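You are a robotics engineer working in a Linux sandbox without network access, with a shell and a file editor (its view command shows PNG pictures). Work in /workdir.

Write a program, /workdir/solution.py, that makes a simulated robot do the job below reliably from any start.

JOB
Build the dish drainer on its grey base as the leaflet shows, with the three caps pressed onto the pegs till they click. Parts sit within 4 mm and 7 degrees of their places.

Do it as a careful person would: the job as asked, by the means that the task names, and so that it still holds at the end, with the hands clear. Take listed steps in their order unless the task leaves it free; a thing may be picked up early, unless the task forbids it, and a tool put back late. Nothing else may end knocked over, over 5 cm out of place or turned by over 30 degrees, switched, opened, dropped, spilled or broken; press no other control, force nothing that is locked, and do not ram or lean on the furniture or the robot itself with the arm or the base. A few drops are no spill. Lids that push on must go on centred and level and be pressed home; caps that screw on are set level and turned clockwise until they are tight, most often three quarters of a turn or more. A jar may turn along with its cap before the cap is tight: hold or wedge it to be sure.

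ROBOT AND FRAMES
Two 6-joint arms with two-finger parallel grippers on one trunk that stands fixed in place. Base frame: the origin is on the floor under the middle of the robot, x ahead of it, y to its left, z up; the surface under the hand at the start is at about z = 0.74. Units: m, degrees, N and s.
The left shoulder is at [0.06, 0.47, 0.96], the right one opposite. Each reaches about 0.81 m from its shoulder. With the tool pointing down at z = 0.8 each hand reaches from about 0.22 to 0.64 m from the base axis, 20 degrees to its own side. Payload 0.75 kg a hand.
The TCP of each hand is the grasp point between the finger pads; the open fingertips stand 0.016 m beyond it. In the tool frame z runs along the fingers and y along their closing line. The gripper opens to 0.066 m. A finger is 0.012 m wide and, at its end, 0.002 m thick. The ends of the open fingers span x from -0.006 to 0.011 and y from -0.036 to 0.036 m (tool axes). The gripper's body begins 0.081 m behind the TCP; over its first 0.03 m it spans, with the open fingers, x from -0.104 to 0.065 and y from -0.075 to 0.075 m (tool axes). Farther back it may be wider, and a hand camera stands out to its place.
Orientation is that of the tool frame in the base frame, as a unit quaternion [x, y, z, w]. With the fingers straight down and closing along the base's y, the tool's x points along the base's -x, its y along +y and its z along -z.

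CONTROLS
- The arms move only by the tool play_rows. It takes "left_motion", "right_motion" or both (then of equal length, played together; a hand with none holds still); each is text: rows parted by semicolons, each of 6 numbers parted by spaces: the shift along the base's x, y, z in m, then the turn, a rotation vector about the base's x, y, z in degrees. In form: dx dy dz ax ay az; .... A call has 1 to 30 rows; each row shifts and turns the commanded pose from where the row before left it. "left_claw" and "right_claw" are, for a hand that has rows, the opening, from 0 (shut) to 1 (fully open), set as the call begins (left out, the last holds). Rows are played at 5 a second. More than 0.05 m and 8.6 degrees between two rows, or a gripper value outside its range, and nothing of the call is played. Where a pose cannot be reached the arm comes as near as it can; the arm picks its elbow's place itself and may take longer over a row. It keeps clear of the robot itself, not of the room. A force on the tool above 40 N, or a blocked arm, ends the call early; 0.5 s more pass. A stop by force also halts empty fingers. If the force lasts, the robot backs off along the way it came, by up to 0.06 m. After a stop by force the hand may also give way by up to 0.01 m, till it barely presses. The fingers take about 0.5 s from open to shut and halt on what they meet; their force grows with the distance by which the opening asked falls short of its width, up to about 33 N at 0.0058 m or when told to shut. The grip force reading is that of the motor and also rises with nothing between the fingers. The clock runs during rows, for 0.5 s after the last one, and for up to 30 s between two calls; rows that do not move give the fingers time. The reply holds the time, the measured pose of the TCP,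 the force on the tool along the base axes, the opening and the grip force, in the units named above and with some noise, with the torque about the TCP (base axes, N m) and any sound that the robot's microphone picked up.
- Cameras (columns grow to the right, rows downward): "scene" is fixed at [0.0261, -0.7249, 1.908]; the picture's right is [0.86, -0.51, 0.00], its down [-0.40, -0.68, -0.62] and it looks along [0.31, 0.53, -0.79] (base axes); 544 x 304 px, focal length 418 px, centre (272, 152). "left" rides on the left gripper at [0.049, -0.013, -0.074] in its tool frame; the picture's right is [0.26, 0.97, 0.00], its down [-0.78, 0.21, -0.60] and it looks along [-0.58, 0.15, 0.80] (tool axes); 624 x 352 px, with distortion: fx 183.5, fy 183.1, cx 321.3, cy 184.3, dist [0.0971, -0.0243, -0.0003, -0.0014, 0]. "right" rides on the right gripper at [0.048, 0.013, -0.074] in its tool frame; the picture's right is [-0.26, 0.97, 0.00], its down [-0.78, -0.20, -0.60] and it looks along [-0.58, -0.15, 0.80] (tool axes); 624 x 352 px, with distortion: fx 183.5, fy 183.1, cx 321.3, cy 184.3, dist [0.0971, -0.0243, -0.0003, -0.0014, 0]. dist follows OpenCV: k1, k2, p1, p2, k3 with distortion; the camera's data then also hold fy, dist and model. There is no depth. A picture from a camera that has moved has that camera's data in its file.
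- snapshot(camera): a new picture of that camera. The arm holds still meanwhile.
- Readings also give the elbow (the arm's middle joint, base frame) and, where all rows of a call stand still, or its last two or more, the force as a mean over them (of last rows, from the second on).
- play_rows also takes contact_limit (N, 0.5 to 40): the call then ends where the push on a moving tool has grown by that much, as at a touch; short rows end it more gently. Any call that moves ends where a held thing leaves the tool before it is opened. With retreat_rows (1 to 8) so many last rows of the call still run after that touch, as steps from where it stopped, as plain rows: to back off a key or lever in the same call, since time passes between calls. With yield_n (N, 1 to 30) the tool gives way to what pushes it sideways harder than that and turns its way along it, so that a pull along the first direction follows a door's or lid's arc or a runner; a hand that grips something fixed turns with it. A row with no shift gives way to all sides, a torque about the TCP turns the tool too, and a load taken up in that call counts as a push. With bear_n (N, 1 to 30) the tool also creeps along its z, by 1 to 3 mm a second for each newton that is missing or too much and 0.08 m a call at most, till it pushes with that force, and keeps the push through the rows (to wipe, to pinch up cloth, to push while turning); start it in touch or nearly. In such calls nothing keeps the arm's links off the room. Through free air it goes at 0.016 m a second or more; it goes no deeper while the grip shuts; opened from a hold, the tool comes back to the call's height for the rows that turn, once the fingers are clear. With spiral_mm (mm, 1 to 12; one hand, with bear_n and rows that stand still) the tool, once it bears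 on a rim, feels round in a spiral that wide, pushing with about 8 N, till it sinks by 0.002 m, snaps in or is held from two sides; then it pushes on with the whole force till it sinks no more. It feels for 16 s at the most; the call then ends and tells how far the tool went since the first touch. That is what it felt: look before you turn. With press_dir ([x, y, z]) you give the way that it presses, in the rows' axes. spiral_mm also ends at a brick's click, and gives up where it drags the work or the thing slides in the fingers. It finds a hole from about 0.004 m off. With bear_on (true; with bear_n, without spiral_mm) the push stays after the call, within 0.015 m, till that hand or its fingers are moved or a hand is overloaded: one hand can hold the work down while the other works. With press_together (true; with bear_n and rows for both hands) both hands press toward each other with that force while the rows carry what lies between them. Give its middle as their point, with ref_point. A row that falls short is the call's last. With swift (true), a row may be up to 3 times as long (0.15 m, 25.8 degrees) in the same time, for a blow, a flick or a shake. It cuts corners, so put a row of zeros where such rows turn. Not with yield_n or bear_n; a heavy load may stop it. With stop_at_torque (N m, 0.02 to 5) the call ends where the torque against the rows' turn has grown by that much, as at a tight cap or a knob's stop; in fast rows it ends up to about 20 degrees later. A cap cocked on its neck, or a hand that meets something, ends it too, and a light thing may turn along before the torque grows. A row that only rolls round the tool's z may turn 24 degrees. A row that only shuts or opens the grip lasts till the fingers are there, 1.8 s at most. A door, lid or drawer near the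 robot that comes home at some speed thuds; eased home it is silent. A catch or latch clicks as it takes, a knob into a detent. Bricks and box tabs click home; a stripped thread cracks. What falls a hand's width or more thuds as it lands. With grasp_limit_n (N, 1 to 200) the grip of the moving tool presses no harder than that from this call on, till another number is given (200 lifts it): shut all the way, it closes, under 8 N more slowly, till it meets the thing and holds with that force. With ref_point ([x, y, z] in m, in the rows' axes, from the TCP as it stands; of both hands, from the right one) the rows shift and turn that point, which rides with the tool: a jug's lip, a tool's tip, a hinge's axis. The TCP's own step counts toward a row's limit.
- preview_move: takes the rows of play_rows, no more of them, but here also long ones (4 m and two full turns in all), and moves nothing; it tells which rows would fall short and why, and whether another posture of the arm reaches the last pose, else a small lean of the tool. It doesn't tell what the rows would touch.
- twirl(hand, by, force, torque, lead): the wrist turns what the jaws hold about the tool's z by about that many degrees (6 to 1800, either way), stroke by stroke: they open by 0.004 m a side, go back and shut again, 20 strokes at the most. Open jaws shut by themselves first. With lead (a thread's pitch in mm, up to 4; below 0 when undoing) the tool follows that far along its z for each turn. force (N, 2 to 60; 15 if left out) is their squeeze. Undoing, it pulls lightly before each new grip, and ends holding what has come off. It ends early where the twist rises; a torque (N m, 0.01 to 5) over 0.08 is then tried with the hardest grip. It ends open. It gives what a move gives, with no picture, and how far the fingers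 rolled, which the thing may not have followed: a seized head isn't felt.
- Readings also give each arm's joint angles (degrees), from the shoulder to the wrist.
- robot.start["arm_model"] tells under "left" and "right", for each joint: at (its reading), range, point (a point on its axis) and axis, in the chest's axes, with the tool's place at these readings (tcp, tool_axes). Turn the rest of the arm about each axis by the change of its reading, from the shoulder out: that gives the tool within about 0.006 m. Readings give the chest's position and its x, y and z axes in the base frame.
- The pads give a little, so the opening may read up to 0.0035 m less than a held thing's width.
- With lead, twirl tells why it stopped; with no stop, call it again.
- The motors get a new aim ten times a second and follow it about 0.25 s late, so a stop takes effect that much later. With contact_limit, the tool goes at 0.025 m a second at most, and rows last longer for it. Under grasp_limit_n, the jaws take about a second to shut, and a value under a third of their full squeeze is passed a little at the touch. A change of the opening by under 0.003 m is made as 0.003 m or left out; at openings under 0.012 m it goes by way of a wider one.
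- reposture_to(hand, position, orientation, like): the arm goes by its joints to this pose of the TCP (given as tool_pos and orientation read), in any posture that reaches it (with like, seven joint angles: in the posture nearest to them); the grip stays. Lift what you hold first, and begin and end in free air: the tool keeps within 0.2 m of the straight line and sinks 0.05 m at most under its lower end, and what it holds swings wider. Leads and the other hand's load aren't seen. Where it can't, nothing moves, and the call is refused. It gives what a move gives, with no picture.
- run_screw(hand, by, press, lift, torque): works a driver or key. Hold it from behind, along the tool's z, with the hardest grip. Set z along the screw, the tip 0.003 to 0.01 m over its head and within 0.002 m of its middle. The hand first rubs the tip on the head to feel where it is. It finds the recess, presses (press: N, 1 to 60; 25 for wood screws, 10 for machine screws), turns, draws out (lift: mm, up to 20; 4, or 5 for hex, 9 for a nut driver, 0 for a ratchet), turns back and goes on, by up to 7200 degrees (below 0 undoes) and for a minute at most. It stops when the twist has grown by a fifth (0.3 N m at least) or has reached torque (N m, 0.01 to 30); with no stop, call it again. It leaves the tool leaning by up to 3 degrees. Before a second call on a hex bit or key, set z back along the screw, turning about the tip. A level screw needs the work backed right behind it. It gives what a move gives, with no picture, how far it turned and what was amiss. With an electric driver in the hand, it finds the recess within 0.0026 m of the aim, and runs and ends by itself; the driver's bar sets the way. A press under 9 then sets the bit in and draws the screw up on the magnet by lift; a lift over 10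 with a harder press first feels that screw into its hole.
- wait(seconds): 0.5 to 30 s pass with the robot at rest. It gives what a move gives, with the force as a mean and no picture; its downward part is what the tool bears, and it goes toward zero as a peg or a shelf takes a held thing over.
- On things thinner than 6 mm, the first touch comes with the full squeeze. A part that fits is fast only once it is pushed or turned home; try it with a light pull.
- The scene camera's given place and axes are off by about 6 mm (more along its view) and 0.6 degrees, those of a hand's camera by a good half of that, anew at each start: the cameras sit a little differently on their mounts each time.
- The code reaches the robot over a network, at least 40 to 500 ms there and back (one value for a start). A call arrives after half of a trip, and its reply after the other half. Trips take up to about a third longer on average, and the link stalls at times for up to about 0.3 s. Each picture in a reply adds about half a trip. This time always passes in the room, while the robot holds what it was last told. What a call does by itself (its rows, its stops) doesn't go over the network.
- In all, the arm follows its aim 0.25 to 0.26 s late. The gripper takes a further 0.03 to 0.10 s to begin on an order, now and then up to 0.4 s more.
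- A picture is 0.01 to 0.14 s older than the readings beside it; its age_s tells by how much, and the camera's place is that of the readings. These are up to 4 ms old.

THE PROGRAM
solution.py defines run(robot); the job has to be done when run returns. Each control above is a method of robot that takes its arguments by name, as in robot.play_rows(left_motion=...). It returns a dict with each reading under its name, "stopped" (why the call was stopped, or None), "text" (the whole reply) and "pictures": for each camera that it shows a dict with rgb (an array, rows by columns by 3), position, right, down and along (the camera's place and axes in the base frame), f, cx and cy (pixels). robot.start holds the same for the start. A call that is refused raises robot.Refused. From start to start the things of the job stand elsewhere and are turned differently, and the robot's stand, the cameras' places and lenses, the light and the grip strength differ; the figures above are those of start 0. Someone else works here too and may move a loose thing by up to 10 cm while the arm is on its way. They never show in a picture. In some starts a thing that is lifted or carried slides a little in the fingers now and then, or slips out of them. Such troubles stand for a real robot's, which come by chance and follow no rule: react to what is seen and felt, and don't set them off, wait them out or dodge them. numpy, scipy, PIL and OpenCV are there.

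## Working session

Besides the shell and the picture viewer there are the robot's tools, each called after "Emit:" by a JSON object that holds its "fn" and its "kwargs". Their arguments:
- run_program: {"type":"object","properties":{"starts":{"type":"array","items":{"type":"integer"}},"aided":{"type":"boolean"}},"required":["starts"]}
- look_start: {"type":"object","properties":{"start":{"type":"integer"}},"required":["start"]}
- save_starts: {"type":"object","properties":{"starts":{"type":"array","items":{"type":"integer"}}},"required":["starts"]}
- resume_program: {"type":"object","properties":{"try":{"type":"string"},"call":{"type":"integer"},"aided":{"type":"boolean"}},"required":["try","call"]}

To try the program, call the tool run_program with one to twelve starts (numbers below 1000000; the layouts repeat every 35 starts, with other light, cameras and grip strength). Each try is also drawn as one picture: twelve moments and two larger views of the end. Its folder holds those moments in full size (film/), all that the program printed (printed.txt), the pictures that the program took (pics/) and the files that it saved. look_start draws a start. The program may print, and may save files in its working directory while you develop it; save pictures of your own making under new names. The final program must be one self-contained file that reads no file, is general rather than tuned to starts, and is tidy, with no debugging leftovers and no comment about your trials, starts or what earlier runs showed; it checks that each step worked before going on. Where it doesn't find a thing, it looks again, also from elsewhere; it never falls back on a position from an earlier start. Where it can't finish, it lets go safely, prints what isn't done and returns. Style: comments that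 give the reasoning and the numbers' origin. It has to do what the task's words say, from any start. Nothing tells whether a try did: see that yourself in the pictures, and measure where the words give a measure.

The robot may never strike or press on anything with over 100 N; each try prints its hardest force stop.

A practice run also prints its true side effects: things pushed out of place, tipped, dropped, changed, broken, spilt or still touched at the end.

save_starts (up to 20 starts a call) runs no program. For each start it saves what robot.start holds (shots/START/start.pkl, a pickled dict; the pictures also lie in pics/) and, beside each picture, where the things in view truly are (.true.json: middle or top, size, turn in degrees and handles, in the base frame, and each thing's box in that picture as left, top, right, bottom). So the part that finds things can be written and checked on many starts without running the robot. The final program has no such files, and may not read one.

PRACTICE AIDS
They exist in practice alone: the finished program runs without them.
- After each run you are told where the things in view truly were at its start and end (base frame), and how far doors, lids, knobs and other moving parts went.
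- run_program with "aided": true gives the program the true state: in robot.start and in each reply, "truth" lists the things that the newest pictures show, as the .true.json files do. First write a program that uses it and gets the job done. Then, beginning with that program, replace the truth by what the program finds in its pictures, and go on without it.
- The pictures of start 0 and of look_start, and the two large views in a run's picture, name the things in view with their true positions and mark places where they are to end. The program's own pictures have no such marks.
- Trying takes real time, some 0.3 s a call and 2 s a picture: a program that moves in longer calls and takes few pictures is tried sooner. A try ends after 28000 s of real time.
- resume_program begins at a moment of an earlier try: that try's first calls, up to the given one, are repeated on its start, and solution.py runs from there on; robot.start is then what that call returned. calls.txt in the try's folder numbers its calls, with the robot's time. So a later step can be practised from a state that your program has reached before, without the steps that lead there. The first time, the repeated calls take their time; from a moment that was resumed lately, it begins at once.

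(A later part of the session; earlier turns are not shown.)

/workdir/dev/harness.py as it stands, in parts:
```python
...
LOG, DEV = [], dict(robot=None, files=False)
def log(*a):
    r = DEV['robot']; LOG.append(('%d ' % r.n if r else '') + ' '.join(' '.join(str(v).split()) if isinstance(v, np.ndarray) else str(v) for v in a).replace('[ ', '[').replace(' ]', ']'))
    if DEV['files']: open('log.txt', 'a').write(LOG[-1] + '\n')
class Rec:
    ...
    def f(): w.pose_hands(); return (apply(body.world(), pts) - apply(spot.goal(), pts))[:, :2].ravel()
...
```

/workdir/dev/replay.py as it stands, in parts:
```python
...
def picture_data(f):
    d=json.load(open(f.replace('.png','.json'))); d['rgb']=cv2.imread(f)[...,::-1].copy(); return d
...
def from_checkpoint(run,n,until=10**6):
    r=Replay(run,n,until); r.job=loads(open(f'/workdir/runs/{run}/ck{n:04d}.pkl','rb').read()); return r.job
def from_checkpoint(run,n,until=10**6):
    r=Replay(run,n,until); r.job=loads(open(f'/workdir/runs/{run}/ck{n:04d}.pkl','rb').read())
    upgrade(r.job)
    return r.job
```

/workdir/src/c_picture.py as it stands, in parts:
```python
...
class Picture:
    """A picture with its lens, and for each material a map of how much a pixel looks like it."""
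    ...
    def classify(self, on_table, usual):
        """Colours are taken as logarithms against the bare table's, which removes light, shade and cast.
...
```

```bash
cd /workdir; python3 - <<'E'
import cv2,numpy as np
a=[cv2.resize(cv2.imread('/workdir/runs/037_start%s.jpg'%n),(780,440)) for n in ('93/v0632','93/v0647','88/v0333','88/v0311')]
cv2.imwrite('/workdir/tmp/m.jpg',np.vstack([np.hstack(a[:2]),np.hstack(a[2:])]))
E
sed -n 1,150p src/h_find.py | grep -n "def find(" -B45 -A45 | cut -d- -f2- | head -120
```

```text
    for blur in np.geomspace(0.03, 0.007, 8):
        H, g = np.zeros_like(eye), np.zeros(len(eye))
        for height, image in ((0.014, lambda p: p.like[PINE]), (0.012, lambda p: p.like[GREY]), (0.008, lambda p: 1 - p.bare)):
            z = TABLE_Z + height
            value, seen = np.moveaxis([plane.lay(world, [picture], z, image) for picture in pictures], 1, 0)
            value, seen = (ndimage.gaussian_filter(a, blur / plane.cell, axes=(1, 2)) for a in (value * seen, seen))
            value, weight = value / (seen + 1e-6), seen ** 4 + 1e-9
            mean = np.average(value, 0, weight)
            slope = np.stack([np.average(d, 0, weight) for d in np.gradient(value, plane.cell, axis=(1, 2))], -1)
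            used = (np.linalg.norm(slope, axis=-1) > 0.06 / blur) & (np.sort(weight, 0)[-2] > 0.01)
            X, slope, e = np.c_[plane.xy[used], np.full(used.sum(), z)], slope[used], (value - mean)[:, used]
            J = np.zeros((len(pictures), len(X), len(eye)))
            for rows, picture in zip(J, pictures):
                world.pose_hands(picture)
                ray, T = X - picture.hand.camera.place(), picture.hand.tool.T
                way = np.c_[slope, -(slope * ray[:, :2]).sum(1) / ray[:, 2]] @ T[:3, :3]
                for node, M in picture.hand.sensitivity(picture.angles[picture.hand.name]).items():
                    rows[:, world.block(node)] = np.c_[way, np.cross(apply(inv(T), X), way)] @ M
            # Cells within some four blurs of each other count as one, which is sure to a quarter of a full step.
            weight = weight[:, used] / (1 + (e / 0.15) ** 2) * (plane.cell / (4 * blur) / 0.25) ** 2
            J = J[..., columns]
            J = (J - (J * weight[..., None]).sum(0) / weight.sum(0)[:, None]).reshape(-1, len(columns))
            H[np.ix_(columns, columns)] += J.T @ (J * weight.reshape(-1, 1))
            g[columns] += J.T @ (weight * e).ravel()
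        x = np.linalg.solve(eye + world.P @ H, world.P @ (g + H @ x))
        world.shift_from(saved, x)
    world.P = np.linalg.solve(eye + world.P @ H / 4, world.P)
    world.pose_hands()


def outline_from_above(shape, rest):
    """A part lying in the pose 'rest': its own colour's cells round their middle, and that middle."""
    half = int(np.linalg.norm(shape.high - shape.low) / CELL) + 8
    xy = CELL * (np.stack(np.indices((2 * half + 1,) * 2), -1).reshape(-1, 2) - half)
    hits = []
    for z in (50.0, -50.0):     # from so far off the rays are as good as parallel
        depth, material = shape.cast(apply(inv(rest), z * UP), np.c_[xy, np.full(len(xy), -z)] @ rest[:3, :3])
        hits.append(z * (1 - depth[material == shape.material]))
        cells = (material == shape.material).reshape(2 * half + 1, -1)
    middle = np.rint(np.argwhere(cells).mean(0)).astype(int)
    size = int(np.linalg.norm(np.argwhere(cells) - middle, axis=1).max()) + 7
    cells = np.pad(cells, size)[middle[0]:middle[0] + 2 * size + 1, middle[1]:middle[1] + 2 * size + 1]
    return cells, np.r_[(middle - half) * CELL, (hits[0].mean() + hits[1].mean()) / 2]


92:def find(world, pictures, kind, plane, rest=shift(0, 0, TABLE_Z), allowed=1.0, count=4):
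    """The best poses of a part that lies like 'rest', with their scores: 1.5 where its colour fills the
    outline and no more, 0.5 in a wide patch of that colour. What known bodies explain counts for nothing."""
    shape = SHAPES[kind]
    cells, middle = outline_from_above(shape, rest)
    outside = ndimage.distance_transform_edt(~cells)
    ring = (outside > 1.5) & (outside < 5.5)
    template = (cells / cells.sum() - 0.5 * ring / ring.sum()).astype(np.float32)
    hidden = {}
    for picture in pictures:
        depth, material, _ = (a.reshape(-1, (picture.width + 1) // 2) for a in world.render(picture))
        explained = np.isin(material, (shape.material, GLOSS, PAPER))
        if shape.material in (GREY, WALNUT):    # the tray and the holder show only between what stands in them
            explained |= (picture.like[PINE] + picture.like[TEAL])[::2, ::2] > 0.5
        hidden[picture] = np.where(ndimage.binary_dilation(explained), 0, np.minimum(depth, 9)).astype(np.float32)
    like, seen = plane.lay(world, pictures, middle[2], lambda p: p.like[shape.material], hidden)
    evidence = ((2 * soft(like, 0.1, 0.6) - 1) * seen).astype(np.float32)
    radius = len(cells) // 2
    turns = 1 if ring.sum() and np.ptp(np.linalg.norm(np.argwhere(ring) - radius, axis=1)) < 5.5 else int(1.2 * radius)
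    best, best_yaw = np.full(plane.size, -9.0), np.zeros(plane.size)
    for yaw in np.arange(turns) * np.pi / turns:
        turned = cv2.warpAffine(template, cv2.getRotationMatrix2D((radius, radius), yaw / DEG, 1), template.shape)
        score = cv2.filter2D(evidence, -1, turned, borderType=cv2.BORDER_CONSTANT)
        best_yaw[score > best], best = yaw, np.maximum(best, score)
    best = np.where(allowed, best, -9)
    peaks = np.argwhere(best == ndimage.maximum_filter(best, 7))
    peaks = peaks[np.argsort(-best[tuple(peaks.T)])[:count]]
    return [(best[i, j], flat(*plane.xy[i, j], best_yaw[i, j]) @ shift(*-middle[:2]) @ rest) for i, j in peaks]


def find_leaflet(world, pictures, tray):
    """It stands behind the tray and leans back by 30 degrees. On its plane its print falls on the same places in all pictures."""
    points = np.stack(np.meshgrid(0, np.arange(-0.38, 0.38, 0.008), np.arange(0.02, 0.22, 0.008), indexing="ij"), -1)[0]
    views = []
    for picture in pictures:
        world.pose_hands(picture)
        views.append((picture, inv(picture.hand.camera.world()), cv2.GaussianBlur(picture.light, (0, 0), 1)))
    world.pose_hands()

    def agreement(x, yaw):
        """How well the pictures agree in the best stretch of the print's width, and the pose for that."""
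        T, details, counts = flat(x, tray[1], yaw, TABLE_Z) @ pose(rot([0, 30 * DEG, 0])), [], -1
        for picture, C, light in views:
            uv, seen = picture.look_up(apply(C @ T, points))
            value = cv2.remap(light, uv, None, cv2.INTER_LINEAR)
            details.append(np.clip(value - cv2.GaussianBlur(value, (0, 0), 4), -0.3, 0.3) * seen)
```

View /workdir/tmp/m.jpg

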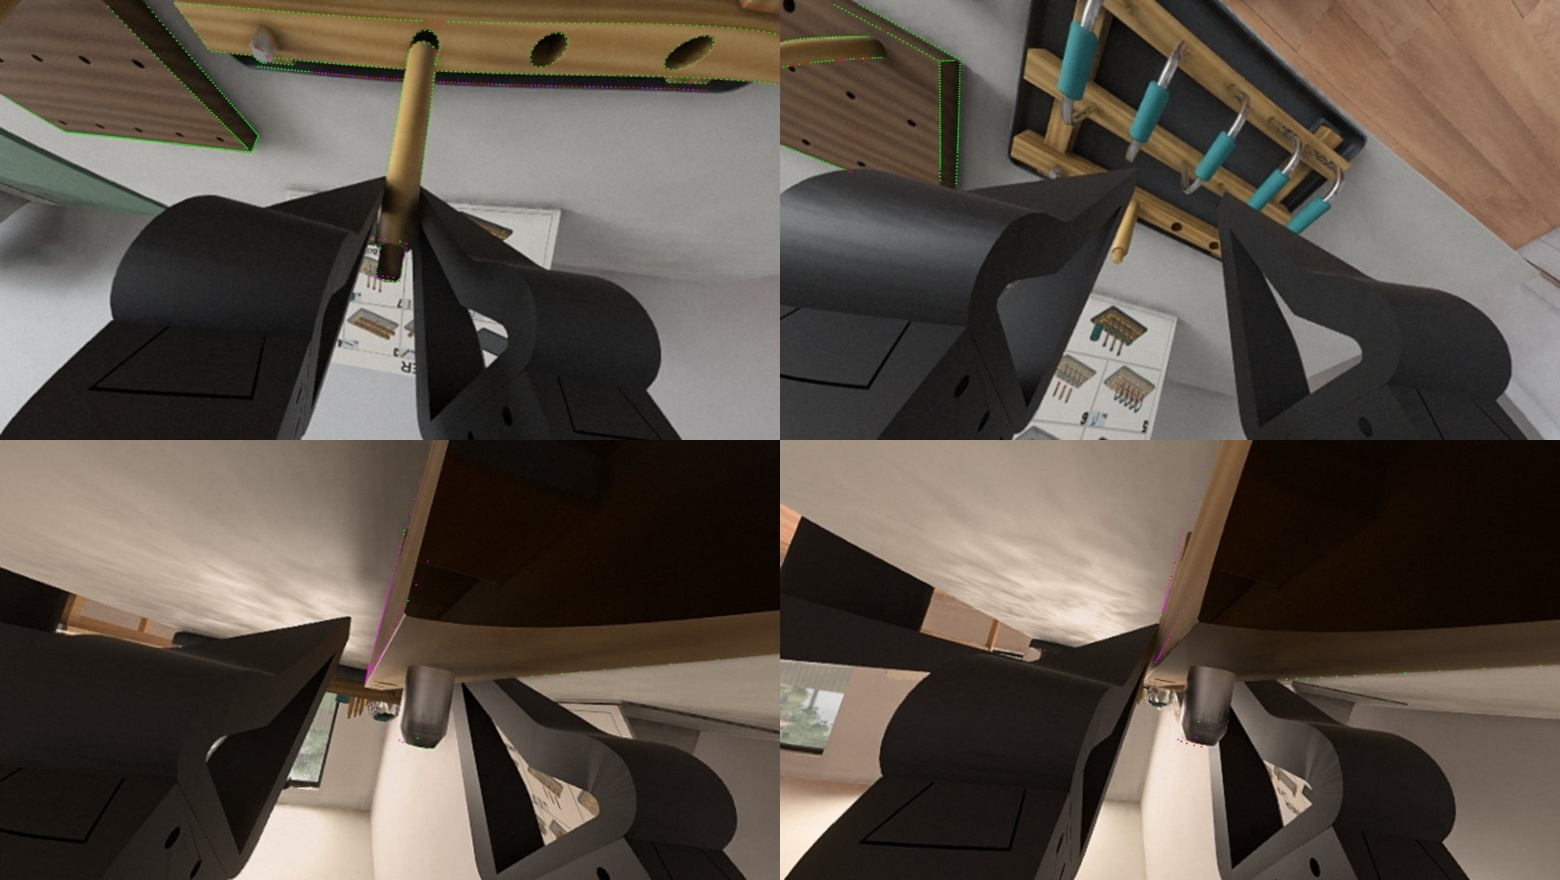

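```bash
cd /workdir; n=$(grep -n "TROUBLE" runs/037_start88/log.txt | sed -n 3p | cut -d: -f1); sed -n "$((n-2)),$((n+12))p" runs/037_start88/log.txt | sed 's/tray T([^)]*)//' | cut -c1-230; python3 - <<'E'
import pickle
L=pickle.load(open('/workdir/runs/037_start88/log.pkl','rb'))
for n,name,kw,r in L:
    if (310<n<316 or 355<=n<364 or n>388) and name!='snapshot': print(n,len(kw.get('left_motion','').split(';')),r['left_joint angles'],r['left_tool_pos'],r['left_finger_gap'])
E
cat > tmp/c1.py <<'E'
from sv import *
import replay
job=from_checkpoint('037_start93',int(sorted(f[2:6] for f in os.listdir('runs/037_start93') if f.startswith('ck') and int(f[2:6])<632)[-1]))
r=DEV['robot']
for n in (632,647):
    p=Picture(picture_data(r.files[n])); p.classify(np.ones(p.free.shape,bool),list(job.arms['right'].whites))
    print(n,p.white,np.median(job.arms['right'].whites,0))
    for u,v in ([(350,60),(450,62),(500,62)] if n==632 else [(350,60),(300,90),(200,100),(330,140)]):
        print(p.rgb[v-1:v+2,u-1:u+2].reshape(-1,3).mean(0), {k:round(float(x[v-1:v+2,u-1:u+2].mean()),2) for k,x in p.like.items()})
E
cd tmp; cat sv.py | head; python3 c1.py; grep -n "^PINE" ../src/*.py
```

```text
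355 PLACE left peg rail [0.468 -0.092 0.757] reach 0.575 lean 47 q456 53 55 -90
357   !! left hand out of reach, approached as far as the arm can: row 8 (row 8: joint 4, 6 at its end (1 is at the shoulder); short by 0.011 m and 3.0 degrees)
357 TROUBLE out of reach
357 CK trouble t 475.4
358 PLACE left peg rail [0.559 0.276 0.74] reach 0.503 lean 47 q456 -54 64 124
359   !! left hand out of reach, approached as far as the arm can: row 1 (row 1: joint 4 at its end (1 is at the shoulder); short by 0.005 m and 5.0 degrees)
359 TROUBLE out of reach
359 CK trouble t 478.2
360 PLACE left peg rail [0.439 0.276 0.74] reach 0.488 lean 47 q456 -41 77 140
361   !! left hand out of reach, approached as far as the arm can: row 1 (row 1: joint 4, 6 at its end (1 is at the shoulder); short by 0.009 m and 3.0 degrees)
361 TROUBLE out of reach
361 CK trouble t 480.7
362 PLACE left peg rail [0.529 0.396 0.74] reach 0.492 lean 47 q456 -48 71 132
363   !! left hand out of reach, approached as far as the arm can: row 1 (row 1: joint 4, 6 at its end (1 is at the shoulder); short by 0.026 m and 7.0 degrees)
363 TROUBLE out of reach
312 3 [-19.4, 43.5, 0.0, 80.3, 44.2, 80.2, -126.5] [0.5287, 0.4899, 0.8335] 0.0218
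313 17 [38.3, 25.2, 0.0, 117.5, 174.5, 10.5, -175.7] [0.4592, 0.15, 0.8335] 0.0218
314 4 [38.7, 20.0, 0.0, 116.8, 167.5, 4.6, -168.7] [0.4575, 0.1477, 0.8688] 0.0218
315 8 [-1.9, 47.3, 0.0, 79.3, 51.3, 68.5, -118.8] [0.5558, 0.3415, 0.8039] 0.0218
356 3 [-1.1, 44.6, 0.0, 78.5, 49.6, 70.7, -117.0] [0.5558, 0.3362, 0.83] 0.0218
357 13 [43.0, 31.8, 0.0, 103.9, 162.0, 2.0, -162.2] [0.47, 0.085, 0.8303] 0.0218
358 5 [43.5, 27.6, 0.0, 102.8, 174.3, -3.7, -164.2] [0.4703, 0.0832, 0.8651] 0.0218
359 21 [43.5, 27.5, 0.0, 102.8, 174.3, -3.7, -166.9] [0.4699, 0.0829, 0.8658] 0.0218
360 4 [43.6, 22.6, 0.0, 100.7, 174.9, -10.0, -170.2] [0.4722, 0.0816, 0.9129] 0.0218
361 18 [43.6, 22.1, 0.0, 100.8, 174.3, -10.1, -174.1] [0.4723, 0.0822, 0.9167] 0.0218
362 4 [43.7, 17.8, 0.0, 98.3, 175.2, -16.6, -175.3] [0.4718, 0.0837, 0.9601] 0.0218
363 17 [43.7, 17.8, 0.0, 98.2, 175.2, -16.7, -175.6] [0.4718, 0.0835, 0.9609] 0.0218
389 3 [42.2, 25.2, 0.0, 109.6, 153.6, 0.3, -164.2] [0.4569, 0.1086, 0.8544] 0.0296
390 6 [42.3, 19.1, 0.0, 113.4, 157.7, -2.8, -167.0] [0.4449, 0.1253, 0.8796] 0.0296
391 30 [42.4, 19.1, 0.0, 113.5, 142.1, -2.1, -176.2] [0.4458, 0.1235, 0.8818] 0.0296
import sys; sys.path.insert(0,'/workdir/dev')
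from replay import *
import time
LAY=pickle.load(open('dev/lay.pkl','rb'))
def survey_data(run):
    start=pickle.load(open(f'runs/{run}/start.pkl','rb')); log=pickle.load(open(f'runs/{run}/log.pkl','rb'))
    files=sorted(f for f in glob.glob(f'runs/{run}/pics/*.png') if '/000_' not in f and 'scene' not in f)
    class Rb: pass
    r=Rb(); r.start=start
    w=Scene(); w.hands={h:Arm(w,h,r) for h in HANDS}; P={h:[] for h in HANDS}
632 [0.032 0.003 5.012] [ 0.055 -0.001  4.987]
[21.667 21.    20.   ] {1: 0.03, 4: 0.0, 5: 0.08, 2: 0.12, 3: 0.85}
[23.    21.889 21.667] {1: 0.0, 4: 0.0, 5: 0.0, 2: 0.12, 3: 0.88}
[26.333 22.222 17.667] {1: 0.32, 4: 0.0, 5: 0.0, 2: 0.18, 3: 0.5}
647 [ 0.026 -0.     4.617] [ 0.055 -0.001  4.987]
[122.778  93.556  55.222] {1: 1.0, 4: 0.0, 5: 0.0, 2: 0.0, 3: 0.0}
[30.667 71.    73.222] {1: 0.0, 4: 1.0, 5: 1.0, 2: 0.0, 3: 0.0}
[25.556 23.444 22.556] {1: 0.0, 4: 0.0, 5: 0.0, 2: 0.0, 3: 1.0}
[101.444  85.     57.667] {1: 0.92, 4: 0.0, 5: 0.0, 2: 0.0, 3: 0.0}
```

```bash
cd /workdir; n=$(grep -n "TROUBLE" runs/037_start97/log.txt | head -1 | cut -d: -f1); sed -n "$((n-8)),$((n+40))p" runs/037_start97/log.txt | sed 's/tray T([^)]*)//' | grep -v "see \[[^]]*\] *$" | cut -c1-200; sed -n 1,135p src/b_shapes.py | sed -n 19,135p
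```

```text
195 PICK left hoop rail [0.433 0.406 0.74] reach 0.379 lean 0 q456 0 38 -9
199    see [-0.5 -0.3 0.1] hoop rail [0. 0. 0. -0. -0. 0.] 49/0.99 c1.00 T(8 -10 0 y-0.6 t0) 
202    see [0. -0.1 -0.] hoop rail [0. -0. -0. -0. 0. -0.] 51/0.97 c0.99 T(8 -10 0 y-0.6 t0)  ODD bearer 7/0.00 c168/0.00
204    see [-0.3 -0.1 0.] hoop rail [-0. -0. -0. -0. 0. 0.] 53/0.95 c0.99 T(8 -10 0 y-0.6 t0) 
209   shut 0.0218 [0.6 0.6 -0. 0. -0.3 -0.5]
211    see [-0.1 0.1 0.1] hoop rail [-0.1 0.1 0.3 -0.1 0.1 0.3] 53/0.97 c0.99 T(8 -10 0 y-1.1 t0)  ODD bearer 9/0.08 c660/0.39
211 PLACE left hoop rail [0.373 0.11 0.757] reach 0.478 lean 0 q456 0 54 39
213   !! stopped in row 1 (left hand): the held thing left the tool; the commanded pose is now the measured one
213 TROUBLE stopped in row 1 (left hand): the held thing left the tool; the commanded pose is now the measured one
213 CK trouble t 340.2
215 SEARCH close ('hoop rail', array([0.431, 0.4  , 0.799]))
224 CK search t None
224 confirm hoop rail [0.43  0.439 0.74]: 73 0.44 colour 0.99
224 holes [[[-0.03, -0.03]]]
224   found hoop rail [0.43 0.439 0.74] False up 1.00
224 CK hoop rail t None
224 route hoop rail 2.1
224 PICK left hoop rail [0.43 0.439 0.74] reach 0.423 lean 15 q456 -1 58 -2
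226    see [0.6 0.3 0.5] hoop rail [-0. 1.4 -0. -0. -0. -0.6] 51/0.30 c1.00 T(5 -10 3 y-0.9 t-90) 
226    WIDE [42.17 0.52] [3.9 1.6 0. 0. 0. 0.5]
230    see [-0.2 0. -0.] hoop rail [-0. 0.1 0. 0. 0. 0.] 56/0.53 c1.00 T(1 -11 3 y-0.4 t-90) 
233    see [-0.1 -0.1 0.] hoop rail [-0. 0. -0. -0. -0. 0.] 52/0.58 c1.00 T(1 -11 3 y-0.4 t-90) 
234   shut 0.0274 [0.7 0.5 -0.3 -0.2 0. 0.1]
235 TROUBLE the hoop rail is not between the fingers
235 CK trouble t 372.4
236 SEARCH close ('hoop rail', array([0.426, 0.436, 0.74]))
245 CK search t None
245 confirm hoop rail [0.436 0.436 0.74]: 68 0.36 colour 1.00
245 holes [[[-0.02, -0.02]]]
245   found hoop rail [0.436 0.436 0.74] False up 1.00
245 CK hoop rail t None
245 route hoop rail 4.5
245 PICK left hoop rail [0.436 0.436 0.74] reach 0.423 lean 0 q456 0 44 -2
247    see [0. 0.3 0.1] hoop rail [-0.1 0.4 0. 0. -0. -0.2] 46/0.23 c0.99 T(11 -9 3 y-2.3 t-90) 
250    see [-0.2 -0.2 0.2] hoop rail [-0. 0.1 0. -0. 0. 0.] 50/0.27 c0.99 T(11 -9 3 y-2.2 t-90) 
254    see [0.2 -0.1 0.] hoop rail [0. 0.1 0. 0. 0. 0.] 51/0.26 c0.99 T(11 -9 3 y-2.2 t-90) 
256   shut 0.0275 [-0.2 0.1 0. -0.3 -0.2 0.1]
257 TROUBLE the hoop rail is not between the fingers
257 CK trouble t 404.1
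258 SEARCH close ('hoop rail', array([0.436, 0.435, 0.74]))
class Shape:
    """Solids that hide what lies behind them, and the edges that show in a picture."""

    def __init__(self):
        self.boxes, self.rods, self.balls, self.edges = [], [], [], []

    def line(self, a, b, kind=-1, spacing=2.5 * MM):
        a, b = np.array(a, float), np.array(b, float)
        n = max(2, int(np.linalg.norm(b - a) / spacing))
        s = (np.arange(n)[:, None] + 0.5) / n
        self.edges.append((a + s * (b - a), np.tile(unit(b - a), (n, 1)), kind, np.linalg.norm(b - a) / n))

    @staticmethod
    def circle(centre, radius, axis):
        """Points and tangents, counter-clockwise about the axis."""
        n = max(16, int(2 * np.pi * radius / (2.5 * MM)))
        u = unit(np.cross(axis, [0.1, 1.0, 0.05]))
        v = np.cross(axis, u)
        a = np.arange(n)[:, None] * 2 * np.pi / n
        return centre + radius * (np.cos(a) * u + np.sin(a) * v), np.cos(a) * v - np.sin(a) * u

    def ring(self, centre, radius, kind=-1, axis=UP):
        P, D = self.circle(centre, radius, axis)
        self.edges.append((P, D, kind, 2 * np.pi * radius / len(P)))

    def rod(self, a, b, radius, material, ends=(True, True)):
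        a, b = np.array(a, float), np.array(b, float)
        self.rods.append((a, b, radius, material))
        for end, wanted in zip((a, b), ends):
            if wanted:
                self.ring(end, radius, axis=unit(b - a))

    def bar(self, length, width, height, material, notches=(), notch_width=0.0, notch_z=(0.0, 0.0)):
        """A bar with notches cut across its top or its underside."""
        on_top = notch_z[0] > 0
        xs = [-length / 2] + [x + s * notch_width / 2 for x in notches for s in (-1, 1)] + [length / 2]
        cut, rim, back = (notch_z[0], height, 0.0) if on_top else (notch_z[1], 0.0, height)
        profile = [(-length / 2, back)]
        for i, (x0, x1) in enumerate(zip(xs, xs[1:])):
            z = cut if i % 2 else rim
            profile += [(x0, z), (x1, z)]
            if i % 2 == 0:
                self.boxes.append(((x0, -width / 2, 0.0), (x1, width / 2, height), material))
        if notches:
            self.boxes.append(((xs[0], -width / 2, min(cut, back)), (xs[-1], width / 2, max(cut, back)), material))
        profile.append((length / 2, back))
        for (x0, z0), (x1, z1) in zip(profile, profile[1:] + profile[:1]):
            self.line((x0, -width / 2, z0), (x0, width / 2, z0))
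            for y in (-width / 2, width / 2):
                self.line((x0, y, z0), (x1, y, z1))

    def done(self):
        self.P, self.D = (np.vstack([e[i] for e in self.edges]) for i in (0, 1))
        self.kind, self.step = (np.concatenate([np.full(len(e[0]), e[i]) for e in self.edges]) for i in (2, 3))
        self.group = np.concatenate([np.full(len(e[0]), i) for i, e in enumerate(self.edges)])
        corners = [np.array(c) for b in self.boxes for c in b[:2]]
        corners += [end + s * r[2] for r in self.rods for end in r[:2] for s in (-1, 1)]
        self.low, self.high = np.min(corners, 0), np.max(corners, 0)
        self.material = (self.boxes + self.rods)[0][-1]
        self.holes = np.array([e[0].mean(0) for e in self.edges if e[2] == HOLE]).reshape(-1, 3)
        # What the hand has to stay clear of, as balls: points on the boxes' edges, and the rods.
        balls = [np.c_[e[0][::2], np.zeros(len(e[0][::2]))] for e in self.edges if e[2] != HOLE and self.boxes]
        for a, b, radius, _ in self.rods:
            if radius < 0.02:
                balls.append(np.linspace(np.r_[a, radius], np.r_[b, radius], 2 + int(np.linalg.norm(b - a) / 0.006)))
            else:
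                balls += [np.c_[P, np.zeros(len(P))] for c in np.linspace(a, b, 9) for P in [self.circle(c, radius, UP)[0][::3]]]
        self.bulk = np.vstack(balls)
        return self

    def skin(self):
        """Some sixty points all over the main material, 1 mm deep."""
        random, points = np.random.default_rng(0), []
        for eye in unit(random.normal(size=(20, 3))):
            rays = random.uniform(self.low, self.high, (300, 3)) - eye
            depth, material = self.cast(eye, rays, MM)
            points += [eye + rays[i] * depth[i] for i in np.flatnonzero(material == self.material)[:3]]
        return np.array(points)

    def contour(self, eye):
        """Edge points with tangent, kind, spacing and the number of their edge. Rods add their two outlines,
        but wires their middle line: a wire mirrors its surroundings, and only both edges together tell it."""
        out = [(self.P, self.D, self.kind, self.step, self.group)]
        for i, (a, b, radius, material) in enumerate(self.rods):
            axis, length = unit(b - a), np.linalg.norm(b - a)
            away = (eye - a) - ((eye - a) @ axis) * axis
            c = radius / max(np.linalg.norm(away), 1e-9)
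            if c < 0.95:
                n = max(2, int(length / (2.5 * MM)))
                middle = a + (np.arange(n)[:, None] + 0.5) / n * (b - a)
                across = np.sqrt(1 - c * c) * np.cross(axis, unit(away))
                sides = [unit(away)] if material == STEEL else [c * unit(away) + across, c * unit(away) - across]
                for k, side in enumerate(sides):
                    out.append((middle + radius * side, np.tile(axis, (n, 1)), np.full(n, WIRE if material == STEEL else -1),
                                np.full(n, length / n), np.full(n, len(self.edges) + 2 * i + k)))
        for i, (centre, radius) in enumerate(self.balls):
            P, D = self.circle(centre, radius, unit(eye - centre))
            P, D = P[P[:, 2] < centre[2]], D[P[:, 2] < centre[2]]
            out.append((P, D, np.full(len(P), -1), np.full(len(P), 0.4 * radius), np.full(len(P), 900 + i)))
        return [np.concatenate(column) for column in zip(*out)]

    def cast(self, eye, rays, shrink=0.0):
        """Where each ray first meets the shape, in ray lengths, and the material there."""
        depth, material = np.full(len(rays), np.inf), np.zeros(len(rays), int)
        rays = np.where(np.abs(rays) < 1e-9, 1e-9, rays)
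        near = np.flatnonzero(np.isfinite(_box_hit(eye, rays, self.low, self.high, inside=True)))
        if len(near):
            r = rays[near]
            hits = [_box_hit(eye, r, np.add(lo, shrink), np.subtract(hi, shrink)) for lo, hi, _ in self.boxes]
            hits += [_rod_hit(eye, r, a, b, radius, shrink) for a, b, radius, _ in self.rods]
            depth[near] = np.min(hits, 0)
            material[near] = np.array([solid[-1] for solid in self.boxes + self.rods])[np.argmin(hits, 0)]
        return depth, material * np.isfinite(depth)


def _box_hit(eye, rays, low, high, inside=False):
    a, b = (low - eye) / rays, (high - eye) / rays
```

```bash
cd /workdir; wc -l src/*.py; ls; ls tmp | head -100
```

```text
    81 src/a_geom.py
   230 src/b_shapes.py
    98 src/c_picture.py
   185 src/d_fit.py
    61 src/e_kin.py
   342 src/f_world.py
   154 src/g_arm.py
   239 src/h_find.py
   183 src/i_plan.py
   245 src/j_scene.py
   251 src/k_moves.py
   593 src/m_job.py
     4 src/z_run.py
  2666 total
dev
explib.py
pics
plot.py
runs
shots
solution.py
src
src_bak_1656
start0
tmp
tools.py
a.png
b.png
ba.py
ba0.pkl
ba2.py
ba4.pkl
ba9.pkl
base.py
c.png
c1.py
cam0.pkl
cam4.pkl
cam9.pkl
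col.py
d.png
d1.py
d2.py
e.png
e1.py
e_1.py
e_2.py
e_3.py
e_4.py
f1.py
f10.py
f11.py
f12.py
f13.py
f2.py
f3.py
f4.py
f5.py
f6.py
f7.py
f8.py
f9.py
fing.py
fit0.pkl
fit4.pkl
fit9.pkl
h1.py
h2.py
h3.py
h4.py
j1.py
j2.py
j3.py
j4.py
j5.py
j6.py
j7.py
j8.py
k1.py
k2.py
k3.py
k4.py
l1.py
l1a.txt
l1b.txt
l2.py
lay.py
laymap.py
lays.png
m.jpg
m1.py
map23.png
map27.png
map3.png
map32.png
map33.png
map34.png
map6.png
map8.png
mkfull.py
o
o.png
o1.png
o1.txt
o2.txt
oa.png
ob.png
p1.py
p2.py
p2a.txt
p2b.txt
p3.py
p4.py
pall.sh
reach.py
s.png
s1.py
st.py
sv.py
t1.py
t2.py
t5.py
t6.py
t7.py
tr.py
truecal.pkl
```

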